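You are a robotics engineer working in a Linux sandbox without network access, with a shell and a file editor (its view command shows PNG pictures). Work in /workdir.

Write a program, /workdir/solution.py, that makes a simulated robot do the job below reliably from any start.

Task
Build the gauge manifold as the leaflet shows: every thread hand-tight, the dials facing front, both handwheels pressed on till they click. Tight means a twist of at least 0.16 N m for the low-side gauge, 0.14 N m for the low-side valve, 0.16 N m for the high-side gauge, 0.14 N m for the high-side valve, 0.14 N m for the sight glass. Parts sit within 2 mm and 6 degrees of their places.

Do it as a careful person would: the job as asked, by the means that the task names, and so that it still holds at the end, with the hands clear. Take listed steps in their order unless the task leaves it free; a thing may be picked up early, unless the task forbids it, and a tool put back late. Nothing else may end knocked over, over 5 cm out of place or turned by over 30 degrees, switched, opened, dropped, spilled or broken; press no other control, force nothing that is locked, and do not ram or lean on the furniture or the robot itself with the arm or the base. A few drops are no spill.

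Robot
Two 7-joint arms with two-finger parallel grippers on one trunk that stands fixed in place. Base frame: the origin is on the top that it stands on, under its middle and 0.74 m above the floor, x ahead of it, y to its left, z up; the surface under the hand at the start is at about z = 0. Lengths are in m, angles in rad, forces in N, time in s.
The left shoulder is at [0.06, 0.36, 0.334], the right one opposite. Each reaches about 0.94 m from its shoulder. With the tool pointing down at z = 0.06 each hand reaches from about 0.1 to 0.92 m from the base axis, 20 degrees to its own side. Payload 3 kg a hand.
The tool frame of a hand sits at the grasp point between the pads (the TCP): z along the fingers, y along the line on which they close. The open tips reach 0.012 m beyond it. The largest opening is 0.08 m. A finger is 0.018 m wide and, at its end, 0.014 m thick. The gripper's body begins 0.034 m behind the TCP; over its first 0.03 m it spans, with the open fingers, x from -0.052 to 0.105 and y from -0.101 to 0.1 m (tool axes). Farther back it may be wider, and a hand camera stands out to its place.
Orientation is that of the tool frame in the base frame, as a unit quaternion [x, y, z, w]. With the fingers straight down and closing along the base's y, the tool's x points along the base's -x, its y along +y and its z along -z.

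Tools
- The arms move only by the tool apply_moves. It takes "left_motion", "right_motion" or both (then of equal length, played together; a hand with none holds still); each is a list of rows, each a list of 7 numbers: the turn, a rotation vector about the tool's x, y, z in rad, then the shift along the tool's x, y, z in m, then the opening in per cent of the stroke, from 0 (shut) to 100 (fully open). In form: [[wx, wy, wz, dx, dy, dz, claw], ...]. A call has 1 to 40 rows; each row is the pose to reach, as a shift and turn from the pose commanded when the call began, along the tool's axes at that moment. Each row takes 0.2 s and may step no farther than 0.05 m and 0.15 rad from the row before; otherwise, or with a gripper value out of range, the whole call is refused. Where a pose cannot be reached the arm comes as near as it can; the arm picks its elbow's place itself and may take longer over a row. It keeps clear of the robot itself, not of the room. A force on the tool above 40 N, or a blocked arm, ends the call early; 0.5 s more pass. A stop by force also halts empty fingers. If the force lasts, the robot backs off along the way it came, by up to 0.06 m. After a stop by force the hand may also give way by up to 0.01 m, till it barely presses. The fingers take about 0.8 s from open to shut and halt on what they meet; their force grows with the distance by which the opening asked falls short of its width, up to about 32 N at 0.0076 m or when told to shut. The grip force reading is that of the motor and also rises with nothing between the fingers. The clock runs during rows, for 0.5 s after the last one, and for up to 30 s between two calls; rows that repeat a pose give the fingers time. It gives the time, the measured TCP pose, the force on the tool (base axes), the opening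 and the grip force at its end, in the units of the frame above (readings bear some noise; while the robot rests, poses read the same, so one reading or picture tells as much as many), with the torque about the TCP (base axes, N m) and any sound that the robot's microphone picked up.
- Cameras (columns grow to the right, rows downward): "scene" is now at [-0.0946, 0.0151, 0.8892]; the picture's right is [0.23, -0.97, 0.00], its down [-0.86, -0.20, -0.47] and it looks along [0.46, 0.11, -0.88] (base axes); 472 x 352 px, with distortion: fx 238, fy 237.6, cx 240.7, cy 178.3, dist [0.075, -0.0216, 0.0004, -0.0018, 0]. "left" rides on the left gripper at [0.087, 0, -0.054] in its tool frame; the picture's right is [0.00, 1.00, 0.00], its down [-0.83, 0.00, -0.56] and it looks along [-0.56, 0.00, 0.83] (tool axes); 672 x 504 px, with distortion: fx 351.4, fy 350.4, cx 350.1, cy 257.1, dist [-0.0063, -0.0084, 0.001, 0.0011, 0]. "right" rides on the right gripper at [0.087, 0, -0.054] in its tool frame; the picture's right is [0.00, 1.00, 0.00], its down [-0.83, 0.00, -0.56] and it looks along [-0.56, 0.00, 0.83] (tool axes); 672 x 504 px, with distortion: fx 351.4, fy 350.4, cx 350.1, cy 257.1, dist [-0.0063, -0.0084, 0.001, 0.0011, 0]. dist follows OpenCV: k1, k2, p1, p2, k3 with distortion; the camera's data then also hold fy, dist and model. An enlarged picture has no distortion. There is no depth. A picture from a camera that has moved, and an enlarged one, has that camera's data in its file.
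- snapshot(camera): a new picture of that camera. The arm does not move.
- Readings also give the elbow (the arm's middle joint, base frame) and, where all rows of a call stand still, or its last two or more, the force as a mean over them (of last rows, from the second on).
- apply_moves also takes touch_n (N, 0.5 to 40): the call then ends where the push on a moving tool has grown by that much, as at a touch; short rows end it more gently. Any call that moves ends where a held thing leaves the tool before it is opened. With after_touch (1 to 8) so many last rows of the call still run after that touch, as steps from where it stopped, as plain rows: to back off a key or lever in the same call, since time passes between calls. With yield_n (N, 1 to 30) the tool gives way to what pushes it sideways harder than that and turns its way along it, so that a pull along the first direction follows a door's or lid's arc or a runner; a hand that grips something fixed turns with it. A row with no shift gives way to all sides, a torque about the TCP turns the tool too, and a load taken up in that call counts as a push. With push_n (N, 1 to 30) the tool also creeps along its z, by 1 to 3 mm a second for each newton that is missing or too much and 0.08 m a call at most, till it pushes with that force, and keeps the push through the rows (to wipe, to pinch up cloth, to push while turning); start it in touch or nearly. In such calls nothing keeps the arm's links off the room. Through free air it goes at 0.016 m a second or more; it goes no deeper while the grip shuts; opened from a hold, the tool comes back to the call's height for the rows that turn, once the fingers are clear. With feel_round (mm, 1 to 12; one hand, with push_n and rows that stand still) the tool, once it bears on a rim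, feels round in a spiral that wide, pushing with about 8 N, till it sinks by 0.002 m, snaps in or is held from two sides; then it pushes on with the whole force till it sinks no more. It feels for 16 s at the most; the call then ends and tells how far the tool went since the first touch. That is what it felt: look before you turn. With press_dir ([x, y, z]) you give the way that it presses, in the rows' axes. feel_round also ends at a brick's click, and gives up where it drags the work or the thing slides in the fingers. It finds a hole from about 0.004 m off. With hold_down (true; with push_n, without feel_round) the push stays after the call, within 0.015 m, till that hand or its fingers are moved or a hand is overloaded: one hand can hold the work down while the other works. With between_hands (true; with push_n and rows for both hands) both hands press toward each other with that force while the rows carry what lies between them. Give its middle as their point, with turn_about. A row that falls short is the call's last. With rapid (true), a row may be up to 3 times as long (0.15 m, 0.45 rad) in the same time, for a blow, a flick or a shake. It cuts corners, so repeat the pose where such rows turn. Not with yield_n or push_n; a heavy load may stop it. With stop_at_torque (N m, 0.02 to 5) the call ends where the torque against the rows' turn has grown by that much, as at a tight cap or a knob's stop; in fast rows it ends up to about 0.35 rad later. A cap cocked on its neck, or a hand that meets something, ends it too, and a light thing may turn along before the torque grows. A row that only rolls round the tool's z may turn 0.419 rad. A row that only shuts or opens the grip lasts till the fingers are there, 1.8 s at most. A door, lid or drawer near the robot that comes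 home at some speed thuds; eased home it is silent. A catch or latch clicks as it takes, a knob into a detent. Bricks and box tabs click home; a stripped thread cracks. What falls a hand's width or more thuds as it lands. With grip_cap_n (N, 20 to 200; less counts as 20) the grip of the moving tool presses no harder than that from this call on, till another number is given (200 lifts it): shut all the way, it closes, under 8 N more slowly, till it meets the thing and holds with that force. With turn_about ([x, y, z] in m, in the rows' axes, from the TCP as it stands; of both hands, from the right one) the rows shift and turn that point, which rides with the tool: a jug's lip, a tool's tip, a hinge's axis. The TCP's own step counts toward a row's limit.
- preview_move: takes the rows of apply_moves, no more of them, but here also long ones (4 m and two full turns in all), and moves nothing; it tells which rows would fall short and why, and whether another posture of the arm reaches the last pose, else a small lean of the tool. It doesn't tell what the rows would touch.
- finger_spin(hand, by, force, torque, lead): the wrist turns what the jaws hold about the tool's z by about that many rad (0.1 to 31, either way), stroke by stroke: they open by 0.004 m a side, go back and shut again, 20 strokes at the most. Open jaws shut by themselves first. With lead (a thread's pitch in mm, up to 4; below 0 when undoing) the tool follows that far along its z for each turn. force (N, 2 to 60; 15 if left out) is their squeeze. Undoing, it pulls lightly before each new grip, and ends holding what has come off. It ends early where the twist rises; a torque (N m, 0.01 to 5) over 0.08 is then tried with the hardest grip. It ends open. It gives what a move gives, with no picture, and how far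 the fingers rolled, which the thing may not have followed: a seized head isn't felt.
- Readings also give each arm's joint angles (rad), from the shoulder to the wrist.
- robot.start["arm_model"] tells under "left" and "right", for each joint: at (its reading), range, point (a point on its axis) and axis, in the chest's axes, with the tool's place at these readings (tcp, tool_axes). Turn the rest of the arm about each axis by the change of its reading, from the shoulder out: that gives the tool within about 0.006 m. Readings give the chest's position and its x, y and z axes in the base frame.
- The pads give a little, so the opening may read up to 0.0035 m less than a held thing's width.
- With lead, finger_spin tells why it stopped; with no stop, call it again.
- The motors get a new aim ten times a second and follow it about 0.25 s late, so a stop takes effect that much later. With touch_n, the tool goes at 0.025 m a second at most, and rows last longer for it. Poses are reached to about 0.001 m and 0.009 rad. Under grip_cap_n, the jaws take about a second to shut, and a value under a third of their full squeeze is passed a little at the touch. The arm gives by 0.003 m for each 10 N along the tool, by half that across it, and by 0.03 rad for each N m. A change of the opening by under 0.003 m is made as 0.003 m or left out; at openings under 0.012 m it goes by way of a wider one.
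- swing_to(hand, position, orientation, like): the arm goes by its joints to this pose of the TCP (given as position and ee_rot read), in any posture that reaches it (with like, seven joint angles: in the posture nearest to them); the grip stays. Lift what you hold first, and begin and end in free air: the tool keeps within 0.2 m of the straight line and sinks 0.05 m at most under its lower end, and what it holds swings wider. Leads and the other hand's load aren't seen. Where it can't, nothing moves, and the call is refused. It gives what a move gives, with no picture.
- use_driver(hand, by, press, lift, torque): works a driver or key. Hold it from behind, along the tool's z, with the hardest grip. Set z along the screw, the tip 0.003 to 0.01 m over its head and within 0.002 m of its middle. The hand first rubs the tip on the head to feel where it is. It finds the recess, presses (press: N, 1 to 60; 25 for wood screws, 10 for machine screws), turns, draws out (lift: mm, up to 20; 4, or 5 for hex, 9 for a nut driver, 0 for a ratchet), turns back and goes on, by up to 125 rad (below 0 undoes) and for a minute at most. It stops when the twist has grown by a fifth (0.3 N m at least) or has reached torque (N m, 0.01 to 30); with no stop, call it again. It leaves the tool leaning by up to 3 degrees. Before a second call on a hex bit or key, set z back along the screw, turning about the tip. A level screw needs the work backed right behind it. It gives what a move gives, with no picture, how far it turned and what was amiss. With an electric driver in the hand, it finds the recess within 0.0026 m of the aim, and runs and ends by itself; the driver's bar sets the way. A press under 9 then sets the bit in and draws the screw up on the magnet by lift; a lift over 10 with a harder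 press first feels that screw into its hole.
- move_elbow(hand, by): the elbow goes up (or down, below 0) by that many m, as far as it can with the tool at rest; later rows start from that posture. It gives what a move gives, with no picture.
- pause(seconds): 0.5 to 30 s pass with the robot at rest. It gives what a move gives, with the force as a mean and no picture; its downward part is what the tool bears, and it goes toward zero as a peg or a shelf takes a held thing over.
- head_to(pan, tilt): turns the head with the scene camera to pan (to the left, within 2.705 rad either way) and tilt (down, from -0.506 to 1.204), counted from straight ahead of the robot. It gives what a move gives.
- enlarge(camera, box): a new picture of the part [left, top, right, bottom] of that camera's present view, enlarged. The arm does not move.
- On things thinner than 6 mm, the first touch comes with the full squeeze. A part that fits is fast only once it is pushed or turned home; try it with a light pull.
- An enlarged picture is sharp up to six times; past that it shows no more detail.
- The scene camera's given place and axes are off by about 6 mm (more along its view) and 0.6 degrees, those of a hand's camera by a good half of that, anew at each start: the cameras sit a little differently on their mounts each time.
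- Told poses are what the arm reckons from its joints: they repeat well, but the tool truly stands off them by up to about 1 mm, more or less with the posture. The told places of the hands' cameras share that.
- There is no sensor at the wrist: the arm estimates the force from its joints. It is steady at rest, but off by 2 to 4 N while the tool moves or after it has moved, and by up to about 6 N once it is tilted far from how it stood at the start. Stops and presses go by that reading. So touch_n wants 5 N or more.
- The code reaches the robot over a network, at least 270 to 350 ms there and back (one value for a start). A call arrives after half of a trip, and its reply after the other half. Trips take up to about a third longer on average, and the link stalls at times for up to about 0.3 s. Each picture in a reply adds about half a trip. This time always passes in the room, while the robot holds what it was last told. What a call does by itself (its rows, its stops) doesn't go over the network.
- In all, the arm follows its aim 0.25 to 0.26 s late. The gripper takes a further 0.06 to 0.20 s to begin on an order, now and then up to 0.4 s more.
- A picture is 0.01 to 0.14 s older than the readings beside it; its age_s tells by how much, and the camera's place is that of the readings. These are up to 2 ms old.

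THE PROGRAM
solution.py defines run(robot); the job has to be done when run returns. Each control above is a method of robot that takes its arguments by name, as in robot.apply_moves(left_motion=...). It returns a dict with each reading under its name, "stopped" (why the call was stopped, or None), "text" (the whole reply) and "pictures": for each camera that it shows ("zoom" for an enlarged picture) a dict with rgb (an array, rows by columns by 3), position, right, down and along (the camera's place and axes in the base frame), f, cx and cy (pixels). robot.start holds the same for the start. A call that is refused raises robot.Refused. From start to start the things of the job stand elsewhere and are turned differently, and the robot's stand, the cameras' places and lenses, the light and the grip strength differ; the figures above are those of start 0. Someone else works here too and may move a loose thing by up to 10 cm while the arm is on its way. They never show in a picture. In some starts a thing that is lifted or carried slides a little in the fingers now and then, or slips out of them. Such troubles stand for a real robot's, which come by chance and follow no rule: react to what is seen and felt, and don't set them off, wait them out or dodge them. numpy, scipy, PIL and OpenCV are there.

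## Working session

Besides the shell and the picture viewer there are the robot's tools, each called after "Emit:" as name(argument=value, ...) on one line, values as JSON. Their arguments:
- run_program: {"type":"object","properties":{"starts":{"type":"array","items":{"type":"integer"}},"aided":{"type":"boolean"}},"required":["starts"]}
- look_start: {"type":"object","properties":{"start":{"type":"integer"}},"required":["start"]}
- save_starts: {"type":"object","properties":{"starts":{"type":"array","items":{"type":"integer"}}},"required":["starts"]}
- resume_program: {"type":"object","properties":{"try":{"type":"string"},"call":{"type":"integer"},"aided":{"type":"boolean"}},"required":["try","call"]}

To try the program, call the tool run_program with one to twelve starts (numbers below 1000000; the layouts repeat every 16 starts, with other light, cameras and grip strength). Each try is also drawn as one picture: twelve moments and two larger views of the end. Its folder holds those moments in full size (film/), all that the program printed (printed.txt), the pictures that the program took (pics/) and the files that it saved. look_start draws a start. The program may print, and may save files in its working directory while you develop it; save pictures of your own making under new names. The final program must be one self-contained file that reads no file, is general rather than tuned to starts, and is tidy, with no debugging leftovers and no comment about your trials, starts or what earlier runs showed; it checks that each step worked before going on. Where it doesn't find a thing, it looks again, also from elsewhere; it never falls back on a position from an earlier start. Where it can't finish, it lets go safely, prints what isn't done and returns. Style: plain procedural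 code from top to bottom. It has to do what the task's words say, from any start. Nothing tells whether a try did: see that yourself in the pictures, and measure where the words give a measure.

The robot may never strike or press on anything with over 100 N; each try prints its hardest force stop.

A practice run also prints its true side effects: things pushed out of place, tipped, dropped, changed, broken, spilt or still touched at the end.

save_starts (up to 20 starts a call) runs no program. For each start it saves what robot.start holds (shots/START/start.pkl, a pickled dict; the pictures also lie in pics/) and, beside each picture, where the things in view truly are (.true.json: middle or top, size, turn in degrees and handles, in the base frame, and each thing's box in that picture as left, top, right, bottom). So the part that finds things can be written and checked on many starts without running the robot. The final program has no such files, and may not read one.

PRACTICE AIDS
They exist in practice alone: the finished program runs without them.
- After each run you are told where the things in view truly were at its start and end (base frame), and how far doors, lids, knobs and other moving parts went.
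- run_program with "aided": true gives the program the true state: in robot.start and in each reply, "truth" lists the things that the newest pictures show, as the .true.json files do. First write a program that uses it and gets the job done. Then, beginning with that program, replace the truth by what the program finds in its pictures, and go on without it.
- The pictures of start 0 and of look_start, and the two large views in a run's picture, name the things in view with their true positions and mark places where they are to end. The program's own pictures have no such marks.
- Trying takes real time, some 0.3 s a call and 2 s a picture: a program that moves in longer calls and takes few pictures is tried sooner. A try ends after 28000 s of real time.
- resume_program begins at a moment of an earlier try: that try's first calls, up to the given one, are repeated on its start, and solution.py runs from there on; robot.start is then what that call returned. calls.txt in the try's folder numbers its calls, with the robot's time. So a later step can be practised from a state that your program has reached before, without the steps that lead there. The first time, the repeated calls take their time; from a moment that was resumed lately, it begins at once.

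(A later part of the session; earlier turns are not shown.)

```bash
cd /workdir && cat sol/c_vision.py sol/d_look.py
```

```text
# ---------------------------------------------------------------- pictures

def camera_in(picture):
    axes = np.transpose([picture["right"], picture["down"], picture["along"]])
    return frame(picture["position"], Rotation.from_matrix(axes).as_rotvec())


def photograph(camera, points=None, tiles=(1, 1)):
    """An enlarged picture that takes in the points (all of the view if none), joined from so many tiles."""
    lens = S["lens"][camera]
    limit = np.array(lens["rgb"].shape[1::-1])
    low, high = np.zeros(2), limit
    if points is not None:
        local = apply(inv(tool(camera) @ S["mount"][camera] if camera in HANDS else camera_in(lens)), points)
        flat = np.clip(local[:, :2] / np.maximum(local[:, 2:], 0.01), -1, 1)
        pixels = flat * (1 + lens["dist"][0] * (flat ** 2).sum(1, keepdims=True)) * lens["f"] + (lens["cx"], lens["cy"])
        low, high = np.clip(pixels.min(0), 0, limit), np.clip(pixels.max(0), 0, limit)
    size = limit * np.clip(((high - low) / tiles / limit).max() * (1.06 if max(tiles) > 1 else 1), 1 / 6, 1)
    shots = []
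    for place in itertools.product(*map(range, tiles)):
        corner = np.clip(low + (high - low) * (np.array(place) + 0.5) / tiles - size / 2, 0, limit - size)
        shots.append(call("enlarge", camera=camera, box=np.r_[corner, corner + size].astype(int))["pictures"]["zoom"])
    f = shots[0]["f"]
    centre = np.max([np.array([shot["cx"], shot["cy"]]) * f / shot["f"] for shot in shots], 0)
    shifts = [centre - np.array([shot["cx"], shot["cy"]]) * f / shot["f"] for shot in shots]
    rgb = np.zeros(np.r_[np.max(shifts, 0)[::-1] + shots[0]["rgb"].shape[:2], 3].astype(int), np.uint8)
    for shot, shift in zip(shots, shifts):
        cv2.warpAffine(np.ascontiguousarray(shot["rgb"]), np.c_[np.eye(2) * f / shot["f"], shift], rgb.shape[1::-1], rgb,
                       borderMode=cv2.BORDER_TRANSPARENT)
    return dict(camera=camera, told=camera_in(shots[0]), f=f, centre=centre, rgb=rgb, hues=hues_in(rgb))


def camera_of(picture):
    return picture["told"] @ S["fix"][picture["camera"]]


def project(camera, picture, points):
    local = (points - camera[:3, 3]) @ camera[:3, :3]
    return local[..., :2] / np.maximum(local[..., 2:], 0.01) * picture["f"] + picture["centre"]


def hues_in(rgb):
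    """How surely each pixel is red, blue or brass, after the greys are made neutral."""
    image = cv2.GaussianBlur(rgb.astype(np.float32), (0, 0), 0.7)
    few = image[::4, ::4].reshape(-1, 3)
    greys = few[(np.ptp(few, axis=1) < 0.3 * few.max(1)) & (few.max(1) > 40) & (few.max(1) < 240)]
    gain = np.median(greys.mean(1, keepdims=True) / greys, axis=0) if len(greys) else np.ones(3)
    r, g, b = np.moveaxis(image * np.float32(gain), 2, 0)
    red = np.clip(((r - np.maximum(g, b)) / (r + 12) - 0.25) / 0.16, 0, 1)
    blue = np.clip(((b - np.maximum(r, g)) / (b + 12) - 0.17) / 0.16, 0, 1)
    brass = np.clip(((np.minimum(r, g) - b) / (np.maximum(r, g) + 12) - 0.13) / 0.1, 0, 1)
    return dict(red=red, blue=blue, brass=brass * (1 - red))


def outline(camera, picture, points):
    """The convex hull, in pixels, of a solid's corners; what lies behind the camera is cut off."""
    depth = (points - camera[:3, 3]) @ camera[:3, 2] - 0.03
    ahead, behind = depth > 0, depth <= 0
    share = depth[ahead, None] / (depth[ahead, None] - depth[behind])
    cuts = points[ahead, None] + share[..., None] * (points[behind] - points[ahead, None])
    pixels = project(camera, picture, np.vstack([points[ahead], cuts.reshape(-1, 3)]))
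    return cv2.convexHull(np.int32(np.round(pixels))) if len(pixels) else np.full((1, 1, 2), -9)


# ---------------------------------------------------------------- finding the bench and the leaflet

def rims(tops, holes):
    """Points on the rims of rectangles and holes, each with the level direction that leads off the top."""
    points, outward = [], []
    for x0, x1, y0, y1, z in tops:
        corners = np.array([(x0, y0, z), (x1, y0, z), (x1, y1, z), (x0, y1, z), (x0, y0, z)])
        for a, b in zip(corners, corners[1:]):
            for share in np.linspace(0.15, 0.85, 12 if norm(b - a) > 0.1 else 4):
                points.append(a + share * (b - a))
                outward.append(np.cross(b - a, Z) / norm(b - a))
    for x, y, z, radius in holes:
        for spoke in about(Z, np.arange(0, 360, 30))[:, :3, 0]:
            points.append((x, y, z) + radius * spoke)
            outward.append(-spoke)
    return np.array(points), np.array(outward)


def best_contrast(picture, poses, points, outward):
    """Of many poses, the one at which the picture is most surely brighter inside the given rim than outside."""
    light = cv2.GaussianBlur(np.log(picture["rgb"][..., :2].mean(2, dtype=np.float32) + 10), (0, 0), 1)
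    scores = []
    for some in np.array_split(poses, len(poses) // 4000 + 1):
        inner, outer = (cv2.remap(light, np.float32(project(camera_of(picture), picture, apply(some, points + offset * outward))),
                                  None, cv2.INTER_LINEAR, borderMode=cv2.BORDER_REPLICATE) for offset in (-0.0035, 0.0035))
        scores.append(np.clip(inner - outer, -0.25, 0.25).mean(1) / 0.25)
    scores = np.concatenate(scores)
    return poses[scores.argmax()], scores.max()


def grid(xs, ys, yaws=(0,)):
    x, y, yaw = np.reshape(np.meshgrid(xs, ys, yaws), (3, -1))
    return frame(np.c_[x, y, 0 * x], np.outer(np.radians(yaw), Z))


def find_bench(picture, poses):
    pose, score = best_contrast(picture, poses, *rims(TOPS[1:], HOLES))
    return pose if score > 0.3 else None


def find_leaflet(picture):
    up = about(Y, 29)[:3, 2]
    points = [Y * y for y in np.linspace(-0.2, 0.2, 20)] + [Y * side * 0.21 + up * z for side in (-1, 1) for z in np.linspace(0.01, 0.1, 8)]
    poses = S["bench"] @ grid(np.arange(0.08, 0.24, 0.003), np.arange(-0.15, 0.15, 0.004), np.arange(-12, 12.1, 1))
    pose, score = best_contrast(picture, poses, np.array(points), np.array([-up] * 20 + [-Y] * 8 + [Y] * 8))
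    return pose if score > 0.5 else None


def edges_near(picture, bench, reach):
    """Where the picture shows the bench's rims, sought so many pixels across each: pixels, normals, which were found."""
    if "smooth" not in picture:
        picture["smooth"] = np.sqrt(gaussian_filter(picture["rgb"].astype(float), (0.7, 0.7, 0)) + 5)
    points, outward = rims(TOPS, HOLES)
    pixels = project(camera_of(picture), picture, apply(bench, points))
    ahead = project(camera_of(picture), picture, apply(bench, points + 1e-4 * np.cross(Z, outward))) - pixels
    normals = ahead[:, ::-1] * (1, -1) / norm(ahead, axis=1)[:, None]
    steps = np.arange(-reach - 0.5, reach + 0.51, 0.25)
    line = pixels[:, None] + steps[:, None] * normals[:, None]
    values = np.stack([map_coordinates(picture["smooth"][..., c], line.T[::-1], order=1, mode="nearest").T for c in range(3)], 2)
    slope, steps = norm(values[:, 4:] - values[:, :-4], axis=2), steps[2:-2]
    peak = (slope * np.exp(-(steps / reach) ** 2 / 2)).argmax(1)
    height = slope[np.arange(len(slope)), peak]
    weight = np.maximum(slope - 0.7 * height[:, None], 0) * (np.abs(steps - steps[peak, None]) < 1.6)
    offset = (weight * steps).sum(1) / (weight.sum(1) + 1e-9)
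    inside = (pixels > 5).all(1) & (pixels < np.array(picture["rgb"].shape[1::-1]) - 5).all(1)
    return pixels + offset[:, None] * normals, normals, inside & (height > 0.3)


def align_cameras(pictures):
    """Fits the bench's pose and each camera's seat on its mount to the rims in the pictures; returns the misfit in pixels."""
    cameras = sorted({picture["camera"] for picture in pictures})
    spread = np.r_[0.05, 0.05, 0.0005, np.concatenate([np.repeat([0.002, 0.004], 3) * (1 if c in HANDS else 2) for c in cameras])]
    points, rough, values = rims(TOPS, HOLES)[0], S["bench"], np.zeros(len(spread))
    nearby = np.arange(-0.03, 0.0301, 0.0015)
    guesses = [best_contrast(picture, rough @ grid(nearby, nearby), *rims(TOPS[1:], HOLES))[0] for picture in pictures]

    def misfit(values, edges, tolerance):
        S["bench"] = rough @ frame((*values[:2], 0), Z * values[2])
        S["fix"].update({camera: frame(*values[3 + 6 * i:9 + 6 * i].reshape(2, 3)) for i, camera in enumerate(cameras)})
        seen = apply(S["bench"], points)
        misses = np.concatenate([((project(camera_of(picture), picture, seen) - pixels) * normals).sum(1)[found]
                                 for picture, (pixels, normals, found) in zip(pictures, edges)])
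        return np.r_[np.sign(misses) * tolerance * np.sqrt(np.log1p((misses / tolerance) ** 2)), values / spread]

    for reach, tolerances in ((4, (30, 3, 1)), (4, (1,)), (3, (0.7,)), (2, (0.5,)), (2, (0.5,))):
        edges = [edges_near(picture, guess, reach) for picture, guess in zip(pictures, guesses)]
        for tolerance in tolerances:
            values = least_squares(misfit, values, args=(edges, tolerance), x_scale=1e-3).x
        left_over = misfit(values, edges, 30)
        guesses = [S["bench"]] * len(pictures)
    return np.median(np.abs(left_over))


# ---------------------------------------------------------------- fitting a part's shape to pictures

def trusted(camera, picture, shape, name, points):
    """For a part's colour and for brass: how far each pixel counts, as other things may hide it or share that colour."""
    trust = np.ones((2,) + shape, np.float32)
    for pose, half, corners, is_round, paint in things(name):
        local = apply(inv(pose), points)
        touch = np.clip(local, -half, half)
        if is_round:
            touch[:, :2] = local[:, :2] * np.minimum(1, half[0] / (norm(local[:, :2], axis=1)[:, None] + 1e-9))
        hides = (((apply(inv(pose), camera[None, :3, 3]) - touch) * (local - touch)).sum(1) < 0).any()
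        weights = [0, 0] if hides else {PARTS[name][1]: [0, 1], "brass": [1, 0], "mirror": [0.3, 0.3], "any": [0.3, 0.3]}.get(paint)
        if weights:
            mask, polygon = np.zeros(shape, np.uint8), outline(camera, picture, apply(pose, corners))
            cv2.fillConvexPoly(mask, polygon, 1)
            cv2.polylines(mask, [polygon], True, 1, 3)
            if paint == "mirror" and not hides:
                cv2.fillConvexPoly(mask, outline(camera, picture, apply(pose, corners[1::2])), 0)
            trust[:, mask > 0] = np.minimum(trust[:, mask > 0], np.float32(weights)[:, None])
    return trust


def cut_out(picture, name, pose, span, pixels):
    """A square piece of a picture, span metres wide, as a camera aimed at the part would see it."""
    camera, points = camera_of(picture), visible_middles(name, pose)
    ray = heart_of(name, pose) - camera[:3, 3]
    side = np.cross(camera[:3, 1], ray)
    aimed = camera.copy()
    aimed[:3, :3] = np.transpose([v / norm(v) for v in (side, np.cross(ray, side), ray)])
    piece = dict(camera=aimed, f=pixels * norm(ray) / span, centre=np.full(2, (pixels - 1) / 2))
    fine = (np.arange(3 * pixels) - (3 * pixels - 1) / 2) / 3 / piece["f"]
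    source = np.float32(project(camera, picture, apply(aimed, np.dstack(np.meshgrid(fine, fine, 1)))))
    colour, brass, inside = (cv2.resize(cv2.remap(layer, source, None, cv2.INTER_LINEAR), (pixels, pixels), interpolation=cv2.INTER_AREA)
                             for layer in (picture["hues"][PARTS[name][1]], picture["hues"]["brass"], np.float32(picture["rgb"].any(2))))
    piece["seen"] = np.stack([colour * (PARTS[name][1] != "brass"), brass])
    piece["trust"] = trusted(aimed, piece, (pixels, pixels), name, points) * (inside > 0.99)
    piece["grid"] = np.float32(np.vstack([np.indices((pixels, pixels))[::-1].reshape(2, -1), np.ones(pixels ** 2)]))
    return piece


def heart_of(name, pose):
    """The middle of the part's length."""
    return pose[:3, 3] + pose[:3, 2] * corners_of(kind_of(name)["shape"])[:, 2].max() / 2


def floor_under(name, pose):
    """The height below which a part that stands in a hole is hidden."""
    for x, y, z, _ in HOLES:
        foot = (inv(S["bench"]) @ pose)[:3, 3] - (x, y, z)
        if tilt_of(pose) < 15 and norm(foot[:2]) < 0.006 and -0.014 < foot[2] < 0:
            return z + S["bench"][2, 3]
    return -1


def visible_middles(name, pose):
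    middles = apply(pose, np.array([solid[0][:3, 3] for solid in kind_of(name)["shape"]]))
    middles[:, 2] = np.maximum(middles[:, 2], floor_under(name, pose) + 0.004)
    return middles


def draw(piece, name, pose, floor=-1):
    """The part's colour and brass as the piece would show them."""
    camera, image = piece["camera"], np.zeros((2, piece["grid"].shape[1]), np.float32)
    for place, _, corners, _, paint in sorted(placed(pose, kind_of(name)["shape"]), key=lambda s: -norm(s[0][:3, 3] - camera[:3, 3])):
        points = apply(place, corners)
        points[:, 2] = np.maximum(points[:, 2], floor)
        hull = cv2.convexHull(np.float32(project(camera, piece, points)))[:, 0]
        normals = (np.roll(hull, -1, 0) - hull)[:, ::-1] * np.float32([1, -1])
        normals /= norm(normals, axis=1)[:, None] + 1e-9
        cover = np.clip(0.5 - (np.c_[normals, -(normals * hull).sum(1)] @ piece["grid"]).max(0), 0, 1)
        image += cover * (np.float32([[paint == "colour"], [paint == "brass"]]) - image)
    return image.reshape(piece["seen"].shape)


def likeness(piece, name, pose):
    """From 0 to 1: how well the piece agrees with the part in that pose, in and just round its outline."""
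    model = draw(piece, name, pose, floor_under(name, pose))
    near = cv2.dilate(model.max(0), np.ones((9, 9))) * piece["trust"]
    hidden = max(0.3 * model.sum() - (model * near).sum(), 0)
    return 1 - ((near * np.abs(model - piece["seen"])).sum() + hidden) / ((near * (model + piece["seen"])).sum() + hidden + 1e-6)


def refine(name, pose, pictures, spread, axes=np.eye(3)):
    """Shifts and turns a pose till the part fits the pictures; returns it and its likeness in each picture.

    The spread tells how far it is expected to be off: along the axes in metres, then round them in radians.
    """
    size, heart, floor = kind_of(name)["size"], heart_of(name, pose), floor_under(name, pose)
    pieces = [cut_out(picture, name, pose, 1.15 * size, 80) for picture in pictures]
    units = np.r_[np.full(3, size / 150), np.full(3, 0.02)]

    def posed(values):
        return frame(heart + axes @ values[:3], axes @ values[3:]) @ frame(-heart) @ pose

    def misfit(values, blur):
        layers = [layer for piece in pieces for layer in piece["trust"] * (draw(piece, name, posed(values), floor) - piece["seen"])]
        return np.concatenate([np.sqrt(blur) * cv2.GaussianBlur(layer, (0, 0), blur)[::2, ::2].ravel() for layer in layers] + [values / spread])

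    values = np.zeros(6)
    for blur in (5, 2.5, 1.2):
        now = misfit(values, blur)
        for _ in range(6):
            slopes = np.transpose([misfit(values + unit, blur) - now for unit in np.diag(units)])
            step = -np.linalg.solve(slopes.T @ slopes + 1e-3 * np.eye(6), slopes.T @ now)
            trials = [(values + share * step * units, misfit(values + share * step * units, blur)) for share in (0.5, 1, 2)]
            best, then = min(trials, key=lambda trial: trial[1] @ trial[1])
            gained = 1 - (then @ then) / (now @ now + 1e-9)
            if gained > 0:
                values, now = best, then
            if gained < 0.01:
                break
    return posed(values), [likeness(piece, name, posed(values)) for piece in pieces]


def lying(name, pose):
    """The pose raised or lowered till the part touches the table."""
    return along(Z, S["bench"][2, 3] - apply(pose, corners_of(kind_of(name)["shape"]))[:, 2].min()) @ pose


def guess_poses(name, near, pictures, slack):
    """The likeliest ways in which the part may rest within slack of a pose, going by the pictures."""
    kind, heart = kind_of(name), heart_of(name, near)
    pieces = [cut_out(picture, name, near, kind["size"] + 2 * slack, 64) for picture in pictures]
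    shift = int(64 * slack / (kind["size"] + 2 * slack))
    gains = [np.pad(np.dstack(piece["trust"] * (2 * piece["seen"] - 1)), ((shift, shift), (shift, shift), (0, 0))) for piece in pieces]
    guesses = []
    for rest in kind["rests"]:
        upright = abs(rest[2, 2]) > 0.99 and PARTS[name][0] != "gauge"
        for yaw in (0, 30) if upright else range(0, 360, 15):
            pose = about(Z, yaw) @ rest
            pose = frame(heart - heart_of(name, pose)) @ pose
            weight = np.outer(Z, Z) * 0.02
            pull, score = weight @ heart_of(name, lying(name, pose)), 0
            for piece, gain in zip(pieces, gains):
                match = cv2.matchTemplate(gain, np.dstack(draw(piece, name, pose)), cv2.TM_CCORR)
                _, peak, _, place = cv2.minMaxLoc(match)
                ray = piece["camera"][:3, :3] @ np.r_[np.array(place) - shift, piece["f"]]
                across = np.eye(3) - np.outer(ray, ray) / (ray @ ray)
                weight, pull, score = weight + across, pull + across @ piece["camera"][:3, 3], score + peak
            guesses.append((score, frame(np.linalg.solve(weight, pull) - heart) @ pose))
    chosen = []
    for _, pose in sorted(guesses, key=lambda guess: -guess[0]):
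        if len(chosen) < 4 and all(norm(turn_of(inv(pose) @ taken)) > 0.5 for taken in chosen):
            chosen.append(pose)
    return chosen


def recognise(name, near, pictures, slack):
    """The pose near the given one in which the part fits the pictures best, and its likeness."""
    spread = [0.01] * 3 + [0.3] * 3 if len(pictures) > 1 else [0.01, 0.01, 0.001, 0.04, 0.04, 0.3]
    fits = [refine(name, pose, pictures, spread) for pose in guess_poses(name, near, pictures, slack) + [near]]
    pose, scores = max(fits, key=lambda fit: np.mean(fit[1]))
    return pose, np.mean(scores)


def spot(name, picture):
    """Seeks a part anywhere on the table in one picture; returns (likeness, pose) of the candidates, the best first."""
    camera, kind = camera_of(picture), kind_of(name)
    trust = trusted(camera, picture, picture["rgb"].shape[:2], name, camera[None, :3, 3]) == 1
    colour = picture["hues"][PARTS[name][1]] * trust[0] * (PARTS[name][1] != "brass")
    marked = np.uint8((colour > 0.5) | (picture["hues"]["brass"] * trust[1] > 0.5))
    count, labels, stats, centres = cv2.connectedComponentsWithStats(cv2.morphologyEx(marked, cv2.MORPH_CLOSE, np.ones((5, 5))))
    found = []
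    for blob in range(1, count):
        ray = camera[:3, :3] @ np.r_[(centres[blob] - picture["centre"]) / picture["f"], 1]
        depth = (0.015 - camera[2, 3]) / min(ray[2], -0.01)
        point = camera[:3, 3] + depth * ray
        x, y, _ = apply(inv(S["bench"]), point[None])[0]
        area = (depth / picture["f"]) ** 2 * (stats[blob, 4] if PARTS[name][1] == "brass" else colour[labels == blob].sum())
        if area > 0.03 * kind["size"] ** 2 and -0.42 < x < 0.38 and abs(y) < 0.62:
            near = frame(point - heart_of(name, np.eye(4)))
            pose, score = recognise(name, near, [picture], max(0.012, 0.5 * np.sqrt(area)))
            found.append((score, pose))
    return sorted(found, key=lambda candidate: -candidate[0])


# ---------------------------------------------------------------- looking for things

def around(point, radius):
    return point + radius * np.vstack([np.eye(3), -np.eye(3)])


def viewpoints(hand, points, distances, *left_out):
    """Postures from which the hand's camera looks at the points: (cost, posture, direction of view), the best first."""
    mount, solids = S["mount"][hand] @ S["fix"][hand], obstacles(*left_out)
    tools = np.array([frame(points.mean(0)) @ about(Z, yaw) @ about(Y, 180 + lean) @ frame(-mount[:3, 3] - distance * mount[:3, 2])
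                      for yaw in range(0, 360, 30) for lean in (-18, 0, 18) for distance in distances])
    cameras = tools @ mount
    sights = points + np.linspace(0.02, 1, 50)[:, None, None, None] * (cameras[:, None, :3, 3] - points)
    hidden = (gap(sights, solids).min(0) < 0).mean(1)
    angles, costs = postures(hand, tools[:, None], solids)
    costs += 6 * hidden + 3 * norm(cameras[:, :3, 3] - points.mean(0), axis=1) + S["doubt"] * S["dice"].random(len(costs))
    costs[clearance(tools, hand_balls(0.08), obstacles()) < 0.03] = np.inf
    return [(costs[i], angles[i], cameras[i, :3, 2]) for i in np.argsort(costs) if np.isfinite(costs[i])]


def differing(views, count):
    """The best views that are at least 35 degrees apart."""
    chosen = []
    for view in views:
        if len(chosen) < count and all(view[2] @ taken[2] < np.cos(np.radians(35)) for taken in chosen):
            chosen.append(view)
    return chosen


def pictures_from(hand, views, points=None):
    park(other(hand))
    pictures = []
    for _, posture, _ in views:
        travel(hand, posture)
        pictures.append(photograph(hand, points))
    return pictures


def overview():
    """The work area as the scene camera sees it, with the arms out of the way."""
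    for hand in HANDS:
        park(hand)
    return photograph("scene", np.array([(x, y, 0) for x in (0.0, 0.62) for y in (-0.42, 0.56)]), (3, 2))


def set_up():
    """Finds the bench and the leaflet, aligns all three cameras on the bench, and notes where the parts lie."""
    scene = overview()
    bench = find_bench(scene, grid(np.arange(0.15, 0.5, 0.003), np.arange(-0.25, 0.35, 0.003)))
    if bench is None:
        raise Setback("the manifold is not to be seen")
    S["bench"] = bench
    S["leaflet"] = find_leaflet(scene)
    if S["leaflet"] is None:
        S["leaflet"] = bench @ along(X, 0.15)
    take_stock(scene)
    pictures = []
    for hand in HANDS:
        views = []
        for y, distance in ((0.12, 0.25), (0, 0.25), (-0.12, 0.25), (0, 0.36)):
            target = apply(bench, np.array([(0, y + side * 0.07, TOP + 0.005) for side in (-1, 0, 1)]))
            views = differing(views[-2:] + viewpoints(hand, target, [distance]), len(views[-2:]) + 1)
            pictures += pictures_from(hand, views[-1:])
    if align_cameras(pictures + [scene]) > 0.7:
        raise Setback("the cameras could not be aligned on the manifold")
    leaflet = find_leaflet(scene)
    if leaflet is not None:
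        S["leaflet"] = leaflet
    S["at"].clear()
    take_stock(scene)


def take_stock(picture):
    """Notes where the picture shows the loose parts, the large ones first."""
    for name in sorted(PARTS, key=lambda name: ("gauge", "wheel", "valve", "glass").index(PARTS[name][0])):
        if name not in S["views"]:
            found = spot(name, picture)
            if found and found[0][0] > 0.55:
                S["at"][name] = found[0][1]


def look_closely(name, near):
    """Measures a part's pose from two sides; tells whether it is there."""
    heart, size = heart_of(name, near), kind_of(name)["size"]
    points = visible_middles(name, near) + 0.003 * Z
    offers = [(hand, differing(viewpoints(hand, points, [0.2 + size / 3, 0.33], name), 2)) for hand in HANDS]
    hand, views = min(offers, key=lambda offer: sum(view[0] for view in offer[1]) + 50 * (2 - len(offer[1])) + (offer[0] in S["parked"]))
    if not views:
        return False
    pictures = pictures_from(hand, views, around(heart, size / 2 + 0.025))
    pose, score = recognise(name, near, pictures, 0.02)
    pose, scores = refine(name, pose, pictures, [0.005] * 3 + [0.15] * 3)
    if min(scores) < 0.5 or np.mean(scores) < 0.75:
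        return False
    S["at"][name], S["views"][name] = pose, pictures
    return True


def search_pictures():
    """The overview first, then the work area piece by piece through the hands' cameras."""
    yield overview()
    for x, y in ((0.08, 0), (0.05, 0.28), (0.05, -0.25), (-0.13, 0.15), (-0.13, -0.2), (0.2, 0.42), (0.24, -0.26)):
        target = apply(S["bench"], np.array([(x, y, 0.02)]))
        offers = [(view, hand) for hand in HANDS for view in viewpoints(hand, target, [0.33, 0.42])[:1]]
        if offers:
            view, hand = min(offers, key=lambda offer: offer[0][0])
            yield pictures_from(hand, [view])[0]


def locate(name):
    """Makes sure of a part's pose, and searches for it if it is not where it was last seen."""
    if name in S["views"] or name in S["at"] and look_closely(name, S["at"][name]):
        return
    S["at"].pop(name, None)
    for picture in search_pictures():
        if picture["camera"] == "scene":
            take_stock(picture)
        for score, pose in spot(name, picture)[:2]:
            if score > 0.4:
                S["at"][name] = pose
                if look_closely(name, pose):
                    return
        S["at"].pop(name, None)
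    raise Setback("it is not to be found")


def glance(hand, name, pose, spread, axes=np.eye(3)):
    """One picture of a part from where the hand is: the part's pose, its likeness and the picture."""
    picture = photograph(hand, around(heart_of(name, pose), kind_of(name)["size"] / 2 + 0.012))
    spins = (0, 20, -20) if PARTS[name][0] == "valve" else (0,)
    pose, scores = max((refine(name, pose @ about(Z, spin), [picture], spread, axes) for spin in spins), key=lambda fit: fit[1][0])
    return pose, scores[0], picture


def stands_in(name, mouth):
    """Whether the part stands in that hole, or on that stem."""
    pose = inv(mouth) @ S["at"][name]
    return tilt_of(pose) < 14 and norm(pose[:2, 3]) < 0.004 and -0.015 < pose[2, 3] < -0.002


def confirm(hand, name, pose):
    """Checks that a part which was just let go is where it was put."""
    S["at"][name] = pose
    S["views"].pop(name, None)
    seen, score, picture = glance(hand, name, pose, [0.0007, 0.0007, 0.004, 0.05, 0.05, 0.2])
    if score > 0.75 and norm(seen[:2, 3] - pose[:2, 3]) < 0.003:
        S["at"][name], S["views"][name] = seen, [picture]
    locate(name)
```

```bash
cd /workdir && cat sol/e_plan.py
```

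```text
# ---------------------------------------------------------------- choosing grips and places

def make_grips(kind):
    """Tool poses in the part's frame, each with the width between the pads, the opening to come with, and a cost.

    A rough grip does not hold the part square and serves only to move it about the table.
    """
    tilts, rows = range(-180, 180, 10), []
    if kind == "gauge":
        for slant, spin, tilt, back in itertools.product((-50, -35, -20, 0, 20, 35, 50), (0, 180), tilts, (0.004, 0.007, 0.012, 0.017)):
            if back < 0.008 + 0.0095 * abs(np.sin(np.radians(tilt))):
                cost = 0.4 + abs(slant) / 50 + 100 * max(back - 0.007, 0)
                rows += [(DIAL[2, 3], slant, spin, 0, tilt, back, 0.063, 0.08 - less, cost + 80 * less) for less in (0, 0.008)]
        rows += [(DIAL[2, 3], 0, spin, 0, tilt, back, 0.026, 0.044, 0) for spin in (90, 270) for tilt in tilts for back in (0.012, 0.02)]
    for (low, high, across, cost), shift, tilt, back in itertools.product(KINDS[kind].get("bands", ()), (0, -0.008, 0.008), tilts, (0.004, 0.0075)):
        height, skews = (low + high) / 2 + shift, (0, -12, 12) if cost == shift == 0 else (0,)
        x, _, z = apply(inv(along(Z, height) @ about(Y, 180 + tilt) @ along(Z, -back)), np.outer(np.linspace(low, high, 20), Z)).T
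        bearing = np.mean((np.abs(x) < 0.0085) & (np.abs(z) < 0.0105)) * (high - low)
        if bearing > 0.004:
            cost += 20 * back + 60 * abs(shift) + 200 * max(0.009 - bearing, 0)
            rows += [(height, 0, spin, skew, tilt, back, across, across + 0.015 - less, cost + 80 * less + abs(skew) / 10)
                     for spin in range(0, 360, 10) for skew in skews for less in (0, 0.007)]
    if kind == "valve":
        rows += [(0.021, 0, 0, skew, tilt, 0.005, 0.042, 0.056, 2) for skew in (-90, 90) for tilt in tilts]
    height, slant, spin, skew, tilt, back, across, opening, cost = np.transpose(rows)
    poses = along(Z, height) @ about(X, slant) @ about(Z, spin) @ about(X, skew) @ about(Y, 180 + tilt) @ along(Z, -back)
    free = np.isfinite(crowding(poses, opening, KINDS[kind]["shape"]) + crowding(poses, across + 0.007, KINDS[kind]["shape"]))
    return dict(pose=poses[free], across=across[free], opening=opening[free], cost=cost[free], rough=skew[free] != 0)


def crowding(tools, openings, solids, least=0.0008):
    """A cost for the hand's nearness to the solids; infinite where it would come closer than the least gap."""
    costs = np.zeros(len(tools))
    for opening in np.unique(openings):
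        balls, these = hand_balls(opening), openings == opening
        gaps = gap(apply(tools[these], balls[:, :3]), solids) - balls[:, 3]
        fingers, palm = gaps[:, :2 * len(FINGER)].min(1), gaps[:, 2 * len(FINGER):].min(1)
        costs[these] = np.where(gaps.min(1) < least, np.inf, 120 * np.maximum(0.006 - fingers, 0) + 120 * np.maximum(0.012 - palm, 0))
    return costs


def way_cost(tools, openings, solids, rise):
    """The cost of bringing the hand to each pose along its fingers, and of its rising from there."""
    room = placed(S["bench"], ROOM)
    costs = crowding(tools, openings, solids) + 0.3 * crowding(tools, openings, room)
    for poses, least in ((tools @ along(Z, -0.025), 0.002), (rise @ tools, 0.004), (tools @ HOVER, 0.008)):
        live = np.isfinite(costs)
        costs[live] += 0.5 * crowding(poses[live], openings[live], solids + room, least)
    return costs


def lean_cost(downward, most=72):
    lean = np.degrees(np.arccos(np.clip(downward, -1, 1)))
    return np.where(lean > most, np.inf, 0.6 * (lean / 45) ** 2)


def cheapest(costs, count):
    order = np.argsort(costs, axis=None)[:count]
    return np.unravel_index(order[np.isfinite(costs.ravel()[order])], costs.shape)


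def levelled(name, pose):
    """The pose of a round part that is not upright, turned about its own axis till its y is level."""
    if PARTS[name][0] == "gauge" or abs(pose[2, 2]) > 0.95:
        return pose
    return pose @ about(Z, np.degrees(np.arctan2(-pose[2, 1], -pose[2, 0])))


def chosen(table, which):
    return {key: column[which] for key, column in table.items()}


def place_costs(name, grips, places):
    """For each grip and place: the place's own cost and that of the hand's lean there."""
    goals = places["pose"]
    loose = [solid for part, pose in S["at"].items() if part != name and part not in S["done"] for solid in placed(pose, kind_of(part)["shape"])]
    taken = gap(apply(goals, corners_of(kind_of(name)["shape"])), loose).min(1) < 0.002
    costs = lean_cost(-grips["pose"][:, :3, 2] @ goals[:, 2, :3].T, places["lean"]) + places["cost"] + S["doubt"] * S["dice"].random(len(goals))
    return np.where(taken | np.outer(grips["rough"], places["square"]), np.inf, costs)


def try_reach(name, hand, grips, poses, costs, count, rise):
    """Tries the cheapest pairs of a grip and a pose of the part: their grips, poses, whole costs and postures."""
    g, p = cheapest(costs + 2 * S["dice"].random(costs.shape), 12 * count)
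    tools = poses[p] @ grips["pose"][g]
    totals = costs[g, p] + way_cost(tools, grips["opening"][g], things(name), rise)
    best = cheapest(totals + S["dice"].random(len(totals)), count)[0]
    ends = (tools[best] @ HOVER, rise @ tools[best])
    angles, extra = postures(hand, np.stack((tools[best],) + (ends[::-1] if rise is LIFT else ends), 1), obstacles())
    return g[best], p[best], totals[best] + extra, angles


def plan(name, start, places):
    """The best hand, grip and place to take a part from the start pose to; None if there is none.

    Without a start, the part is in the hand already.
    """
    held, goals, dice = S["held"], places["pose"], S["dice"]
    grips = S["grips"][PARTS[name][0]] if start is not None else {key: np.array([value]) for key, value in held["grip"].items()}
    costs = grips["cost"] + S["doubt"] * dice.random(len(grips["cost"]))
    if start is not None:
        picks = levelled(name, start) @ grips["pose"]
        costs += lean_cost(-picks[:, 2, 2])
        live = np.isfinite(costs)
        costs[live] += way_cost(picks[live], grips["opening"][live], things(name), LIFT)
        live = np.isfinite(costs)
        grips, picks, costs = chosen(grips, live), picks[live], costs[live]
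    costs = costs[:, None] + place_costs(name, grips, places)
    jobs, untried = [], costs.min(1)
    for batch in range(7):
        some = cheapest(untried + batch * dice.random(len(untried)), 40)[0]
        untried[some] = np.inf
        for hand in HANDS if start is not None else [held["hand"]]:
            reach = norm(goals[:, :2, 3] - S["arm"][hand]["points"][0, :2], axis=1)
            total = costs[some] + 10 * np.maximum(np.abs(reach - 0.5) - 0.15, 0) + 0.5 * (hand in S["parked"]) + S["doubt"] * dice.random()
            if start is not None:
                pick_postures, extra = postures(hand, np.stack([picks[some], LIFT @ picks[some], picks[some] @ HOVER], 1), obstacles())
                total += extra[:, None]
            for g, p, cost, posture in zip(*try_reach(name, hand, chosen(grips, some), goals, total, 100, ABOVE)):
                jobs.append(dict(cost=cost, hand=hand, grip=chosen(grips, some[g]), pick=None if start is None else pick_postures[g],
                                 put=posture, goal=goals[p], depth=places["depth"][p]))
        if any(job["cost"] < places["cost"].min() + 3 + 2 * batch for job in jobs):
            break
    return min((job for job in jobs if np.isfinite(job["cost"])), key=lambda job: job["cost"], default=None)


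def onward_costs(name, poses, places):
    """For each of many poses, what it would cost to take the part from there to one of the places."""
    results = np.full(len(poses), np.inf)
    rests = np.unique(poses[:, 2].round(4), axis=0, return_inverse=True)[1].ravel()
    for rest in range(rests.max() + 1):
        these, grips = np.flatnonzero(rests == rest), S["grips"][PARTS[name][0]]
        picks = poses[these[0]] @ grips["pose"]
        costs = grips["cost"] + lean_cost(-picks[:, 2, 2]) + crowding(picks, grips["opening"], ROOM[:1])
        grips, costs = chosen(grips, np.isfinite(costs)), costs[np.isfinite(costs)]
        costs = costs[:, None] + place_costs(name, grips, places)
        for hand in HANDS:
            g, _, totals, _ = try_reach(name, hand, grips, places["pose"], costs, 200, ABOVE)
            order = np.argsort(totals)
            best = order[np.sort(np.unique(g[order], return_index=True)[1])[:5]]
            _, p, totals, _ = try_reach(name, hand, chosen(grips, g[best]), poses[these], np.tile(totals[best, None], len(these)), 300, LIFT)
            np.minimum.at(results, these[p], totals)
    return results


def places_in(name, mouths, yaws=range(0, 360, 15), lean=72):
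    """The part's poses part way into these holes."""
    depth = min(kind_of(name)["sink"], 0.006)
    poses = np.array([mouth @ frame(-depth * Z, np.radians(yaw) * Z) for mouth in mouths for yaw in yaws])
    return dict(pose=poses, cost=np.zeros(len(poses)), depth=np.full(len(poses), depth),
                lean=np.full(len(poses), lean), square=np.full(len(poses), True))


def racks(name):
    return [S["bench"] @ frame((x, y, RACK_TOP)) for x, y in RACK_HOLES[PARTS[name][0]]]


def spare_places(name):
    """The part's poses on free patches of the table, the roomiest and handiest at the least cost, and in the racks."""
    kind = kind_of(name)
    points = (S["bench"] @ grid(np.arange(-0.22, 0.13, 0.015), np.arange(-0.3, 0.5, 0.015)))[:, :3, 3]
    room = np.minimum(gap(points + 0.01 * Z, things(name)) - kind["size"] / 2, points[:, 0] - 0.12)
    patches = []
    for i in np.argsort(-np.minimum(room, 0.06) + 0.1 * norm(points - S["bench"][:3, 3], axis=1)):
        if room[i] > 0.008 and len(patches) < 16 and all(norm(points[i] - points[j]) > 0.075 for j in patches):
            patches.append(i)
    rows = []
    for i, yaw, (rank, rest) in itertools.product(patches, range(0, 360, 30), enumerate(kind["rests"][:3 if PARTS[name][0] == "gauge" else 2])):
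        pose = about(Z, yaw) @ rest
        cost = 2 * rank + 20 * max(0.06 - room[i], 0) + 6 * max(norm(points[i] - S["bench"][:3, 3]) - 0.25, 0)
        rows.append((lying(name, frame(points[i] - heart_of(name, pose)) @ pose), cost, 0, 72, rank > 0))
    places = dict(zip(("pose", "cost", "depth", "lean", "square"), map(np.array, zip(*rows))))
    if racks(name):
        in_racks = places_in(name, racks(name))
        places = {key: np.concatenate([places[key], in_racks[key]]) for key in places}
    if name in S["at"]:
        places["cost"][norm(places["pose"][:, :3, 3] - S["at"][name][:3, 3], axis=1) < 0.05] = np.inf
    return places


def plan_over(name, height, opening, sweeps):
    """A hand, a posture and a tool pose straight over the part's place from which the tool can roll by one of the sweeps; or None."""
    tools = S["bench"] @ frame(PARTS[name][2][:2] + (height,)) @ about(Y, 180) @ about(Z, np.arange(0, 360, 15))
    crowd = way_cost(tools, np.full(len(tools), opening), things(name), ABOVE)
    offers = []
    for rank, sweep in enumerate(sweeps):
        costs = np.max([np.roll(crowd, -k) for k in range(sweep // 15 + 1)], 0) + 0.4 * rank
        chains = np.stack([tools @ about(Z, sweep * share) for share in (0.5, 1, 0.5, 0)] + [tools @ HOVER], 1)
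        for hand in HANDS:
            angles, extra = postures(hand, chains, obstacles(name))
            total = costs + extra + 0.5 * (hand in S["parked"]) + S["doubt"] * S["dice"].random(len(costs))
            offers.append((total.min(), hand, angles[total.argmin()], tools[total.argmin()], np.radians(sweep)))
    best = min(offers, key=lambda offer: offer[0])
    return best[1:] if np.isfinite(best[0]) else None
```

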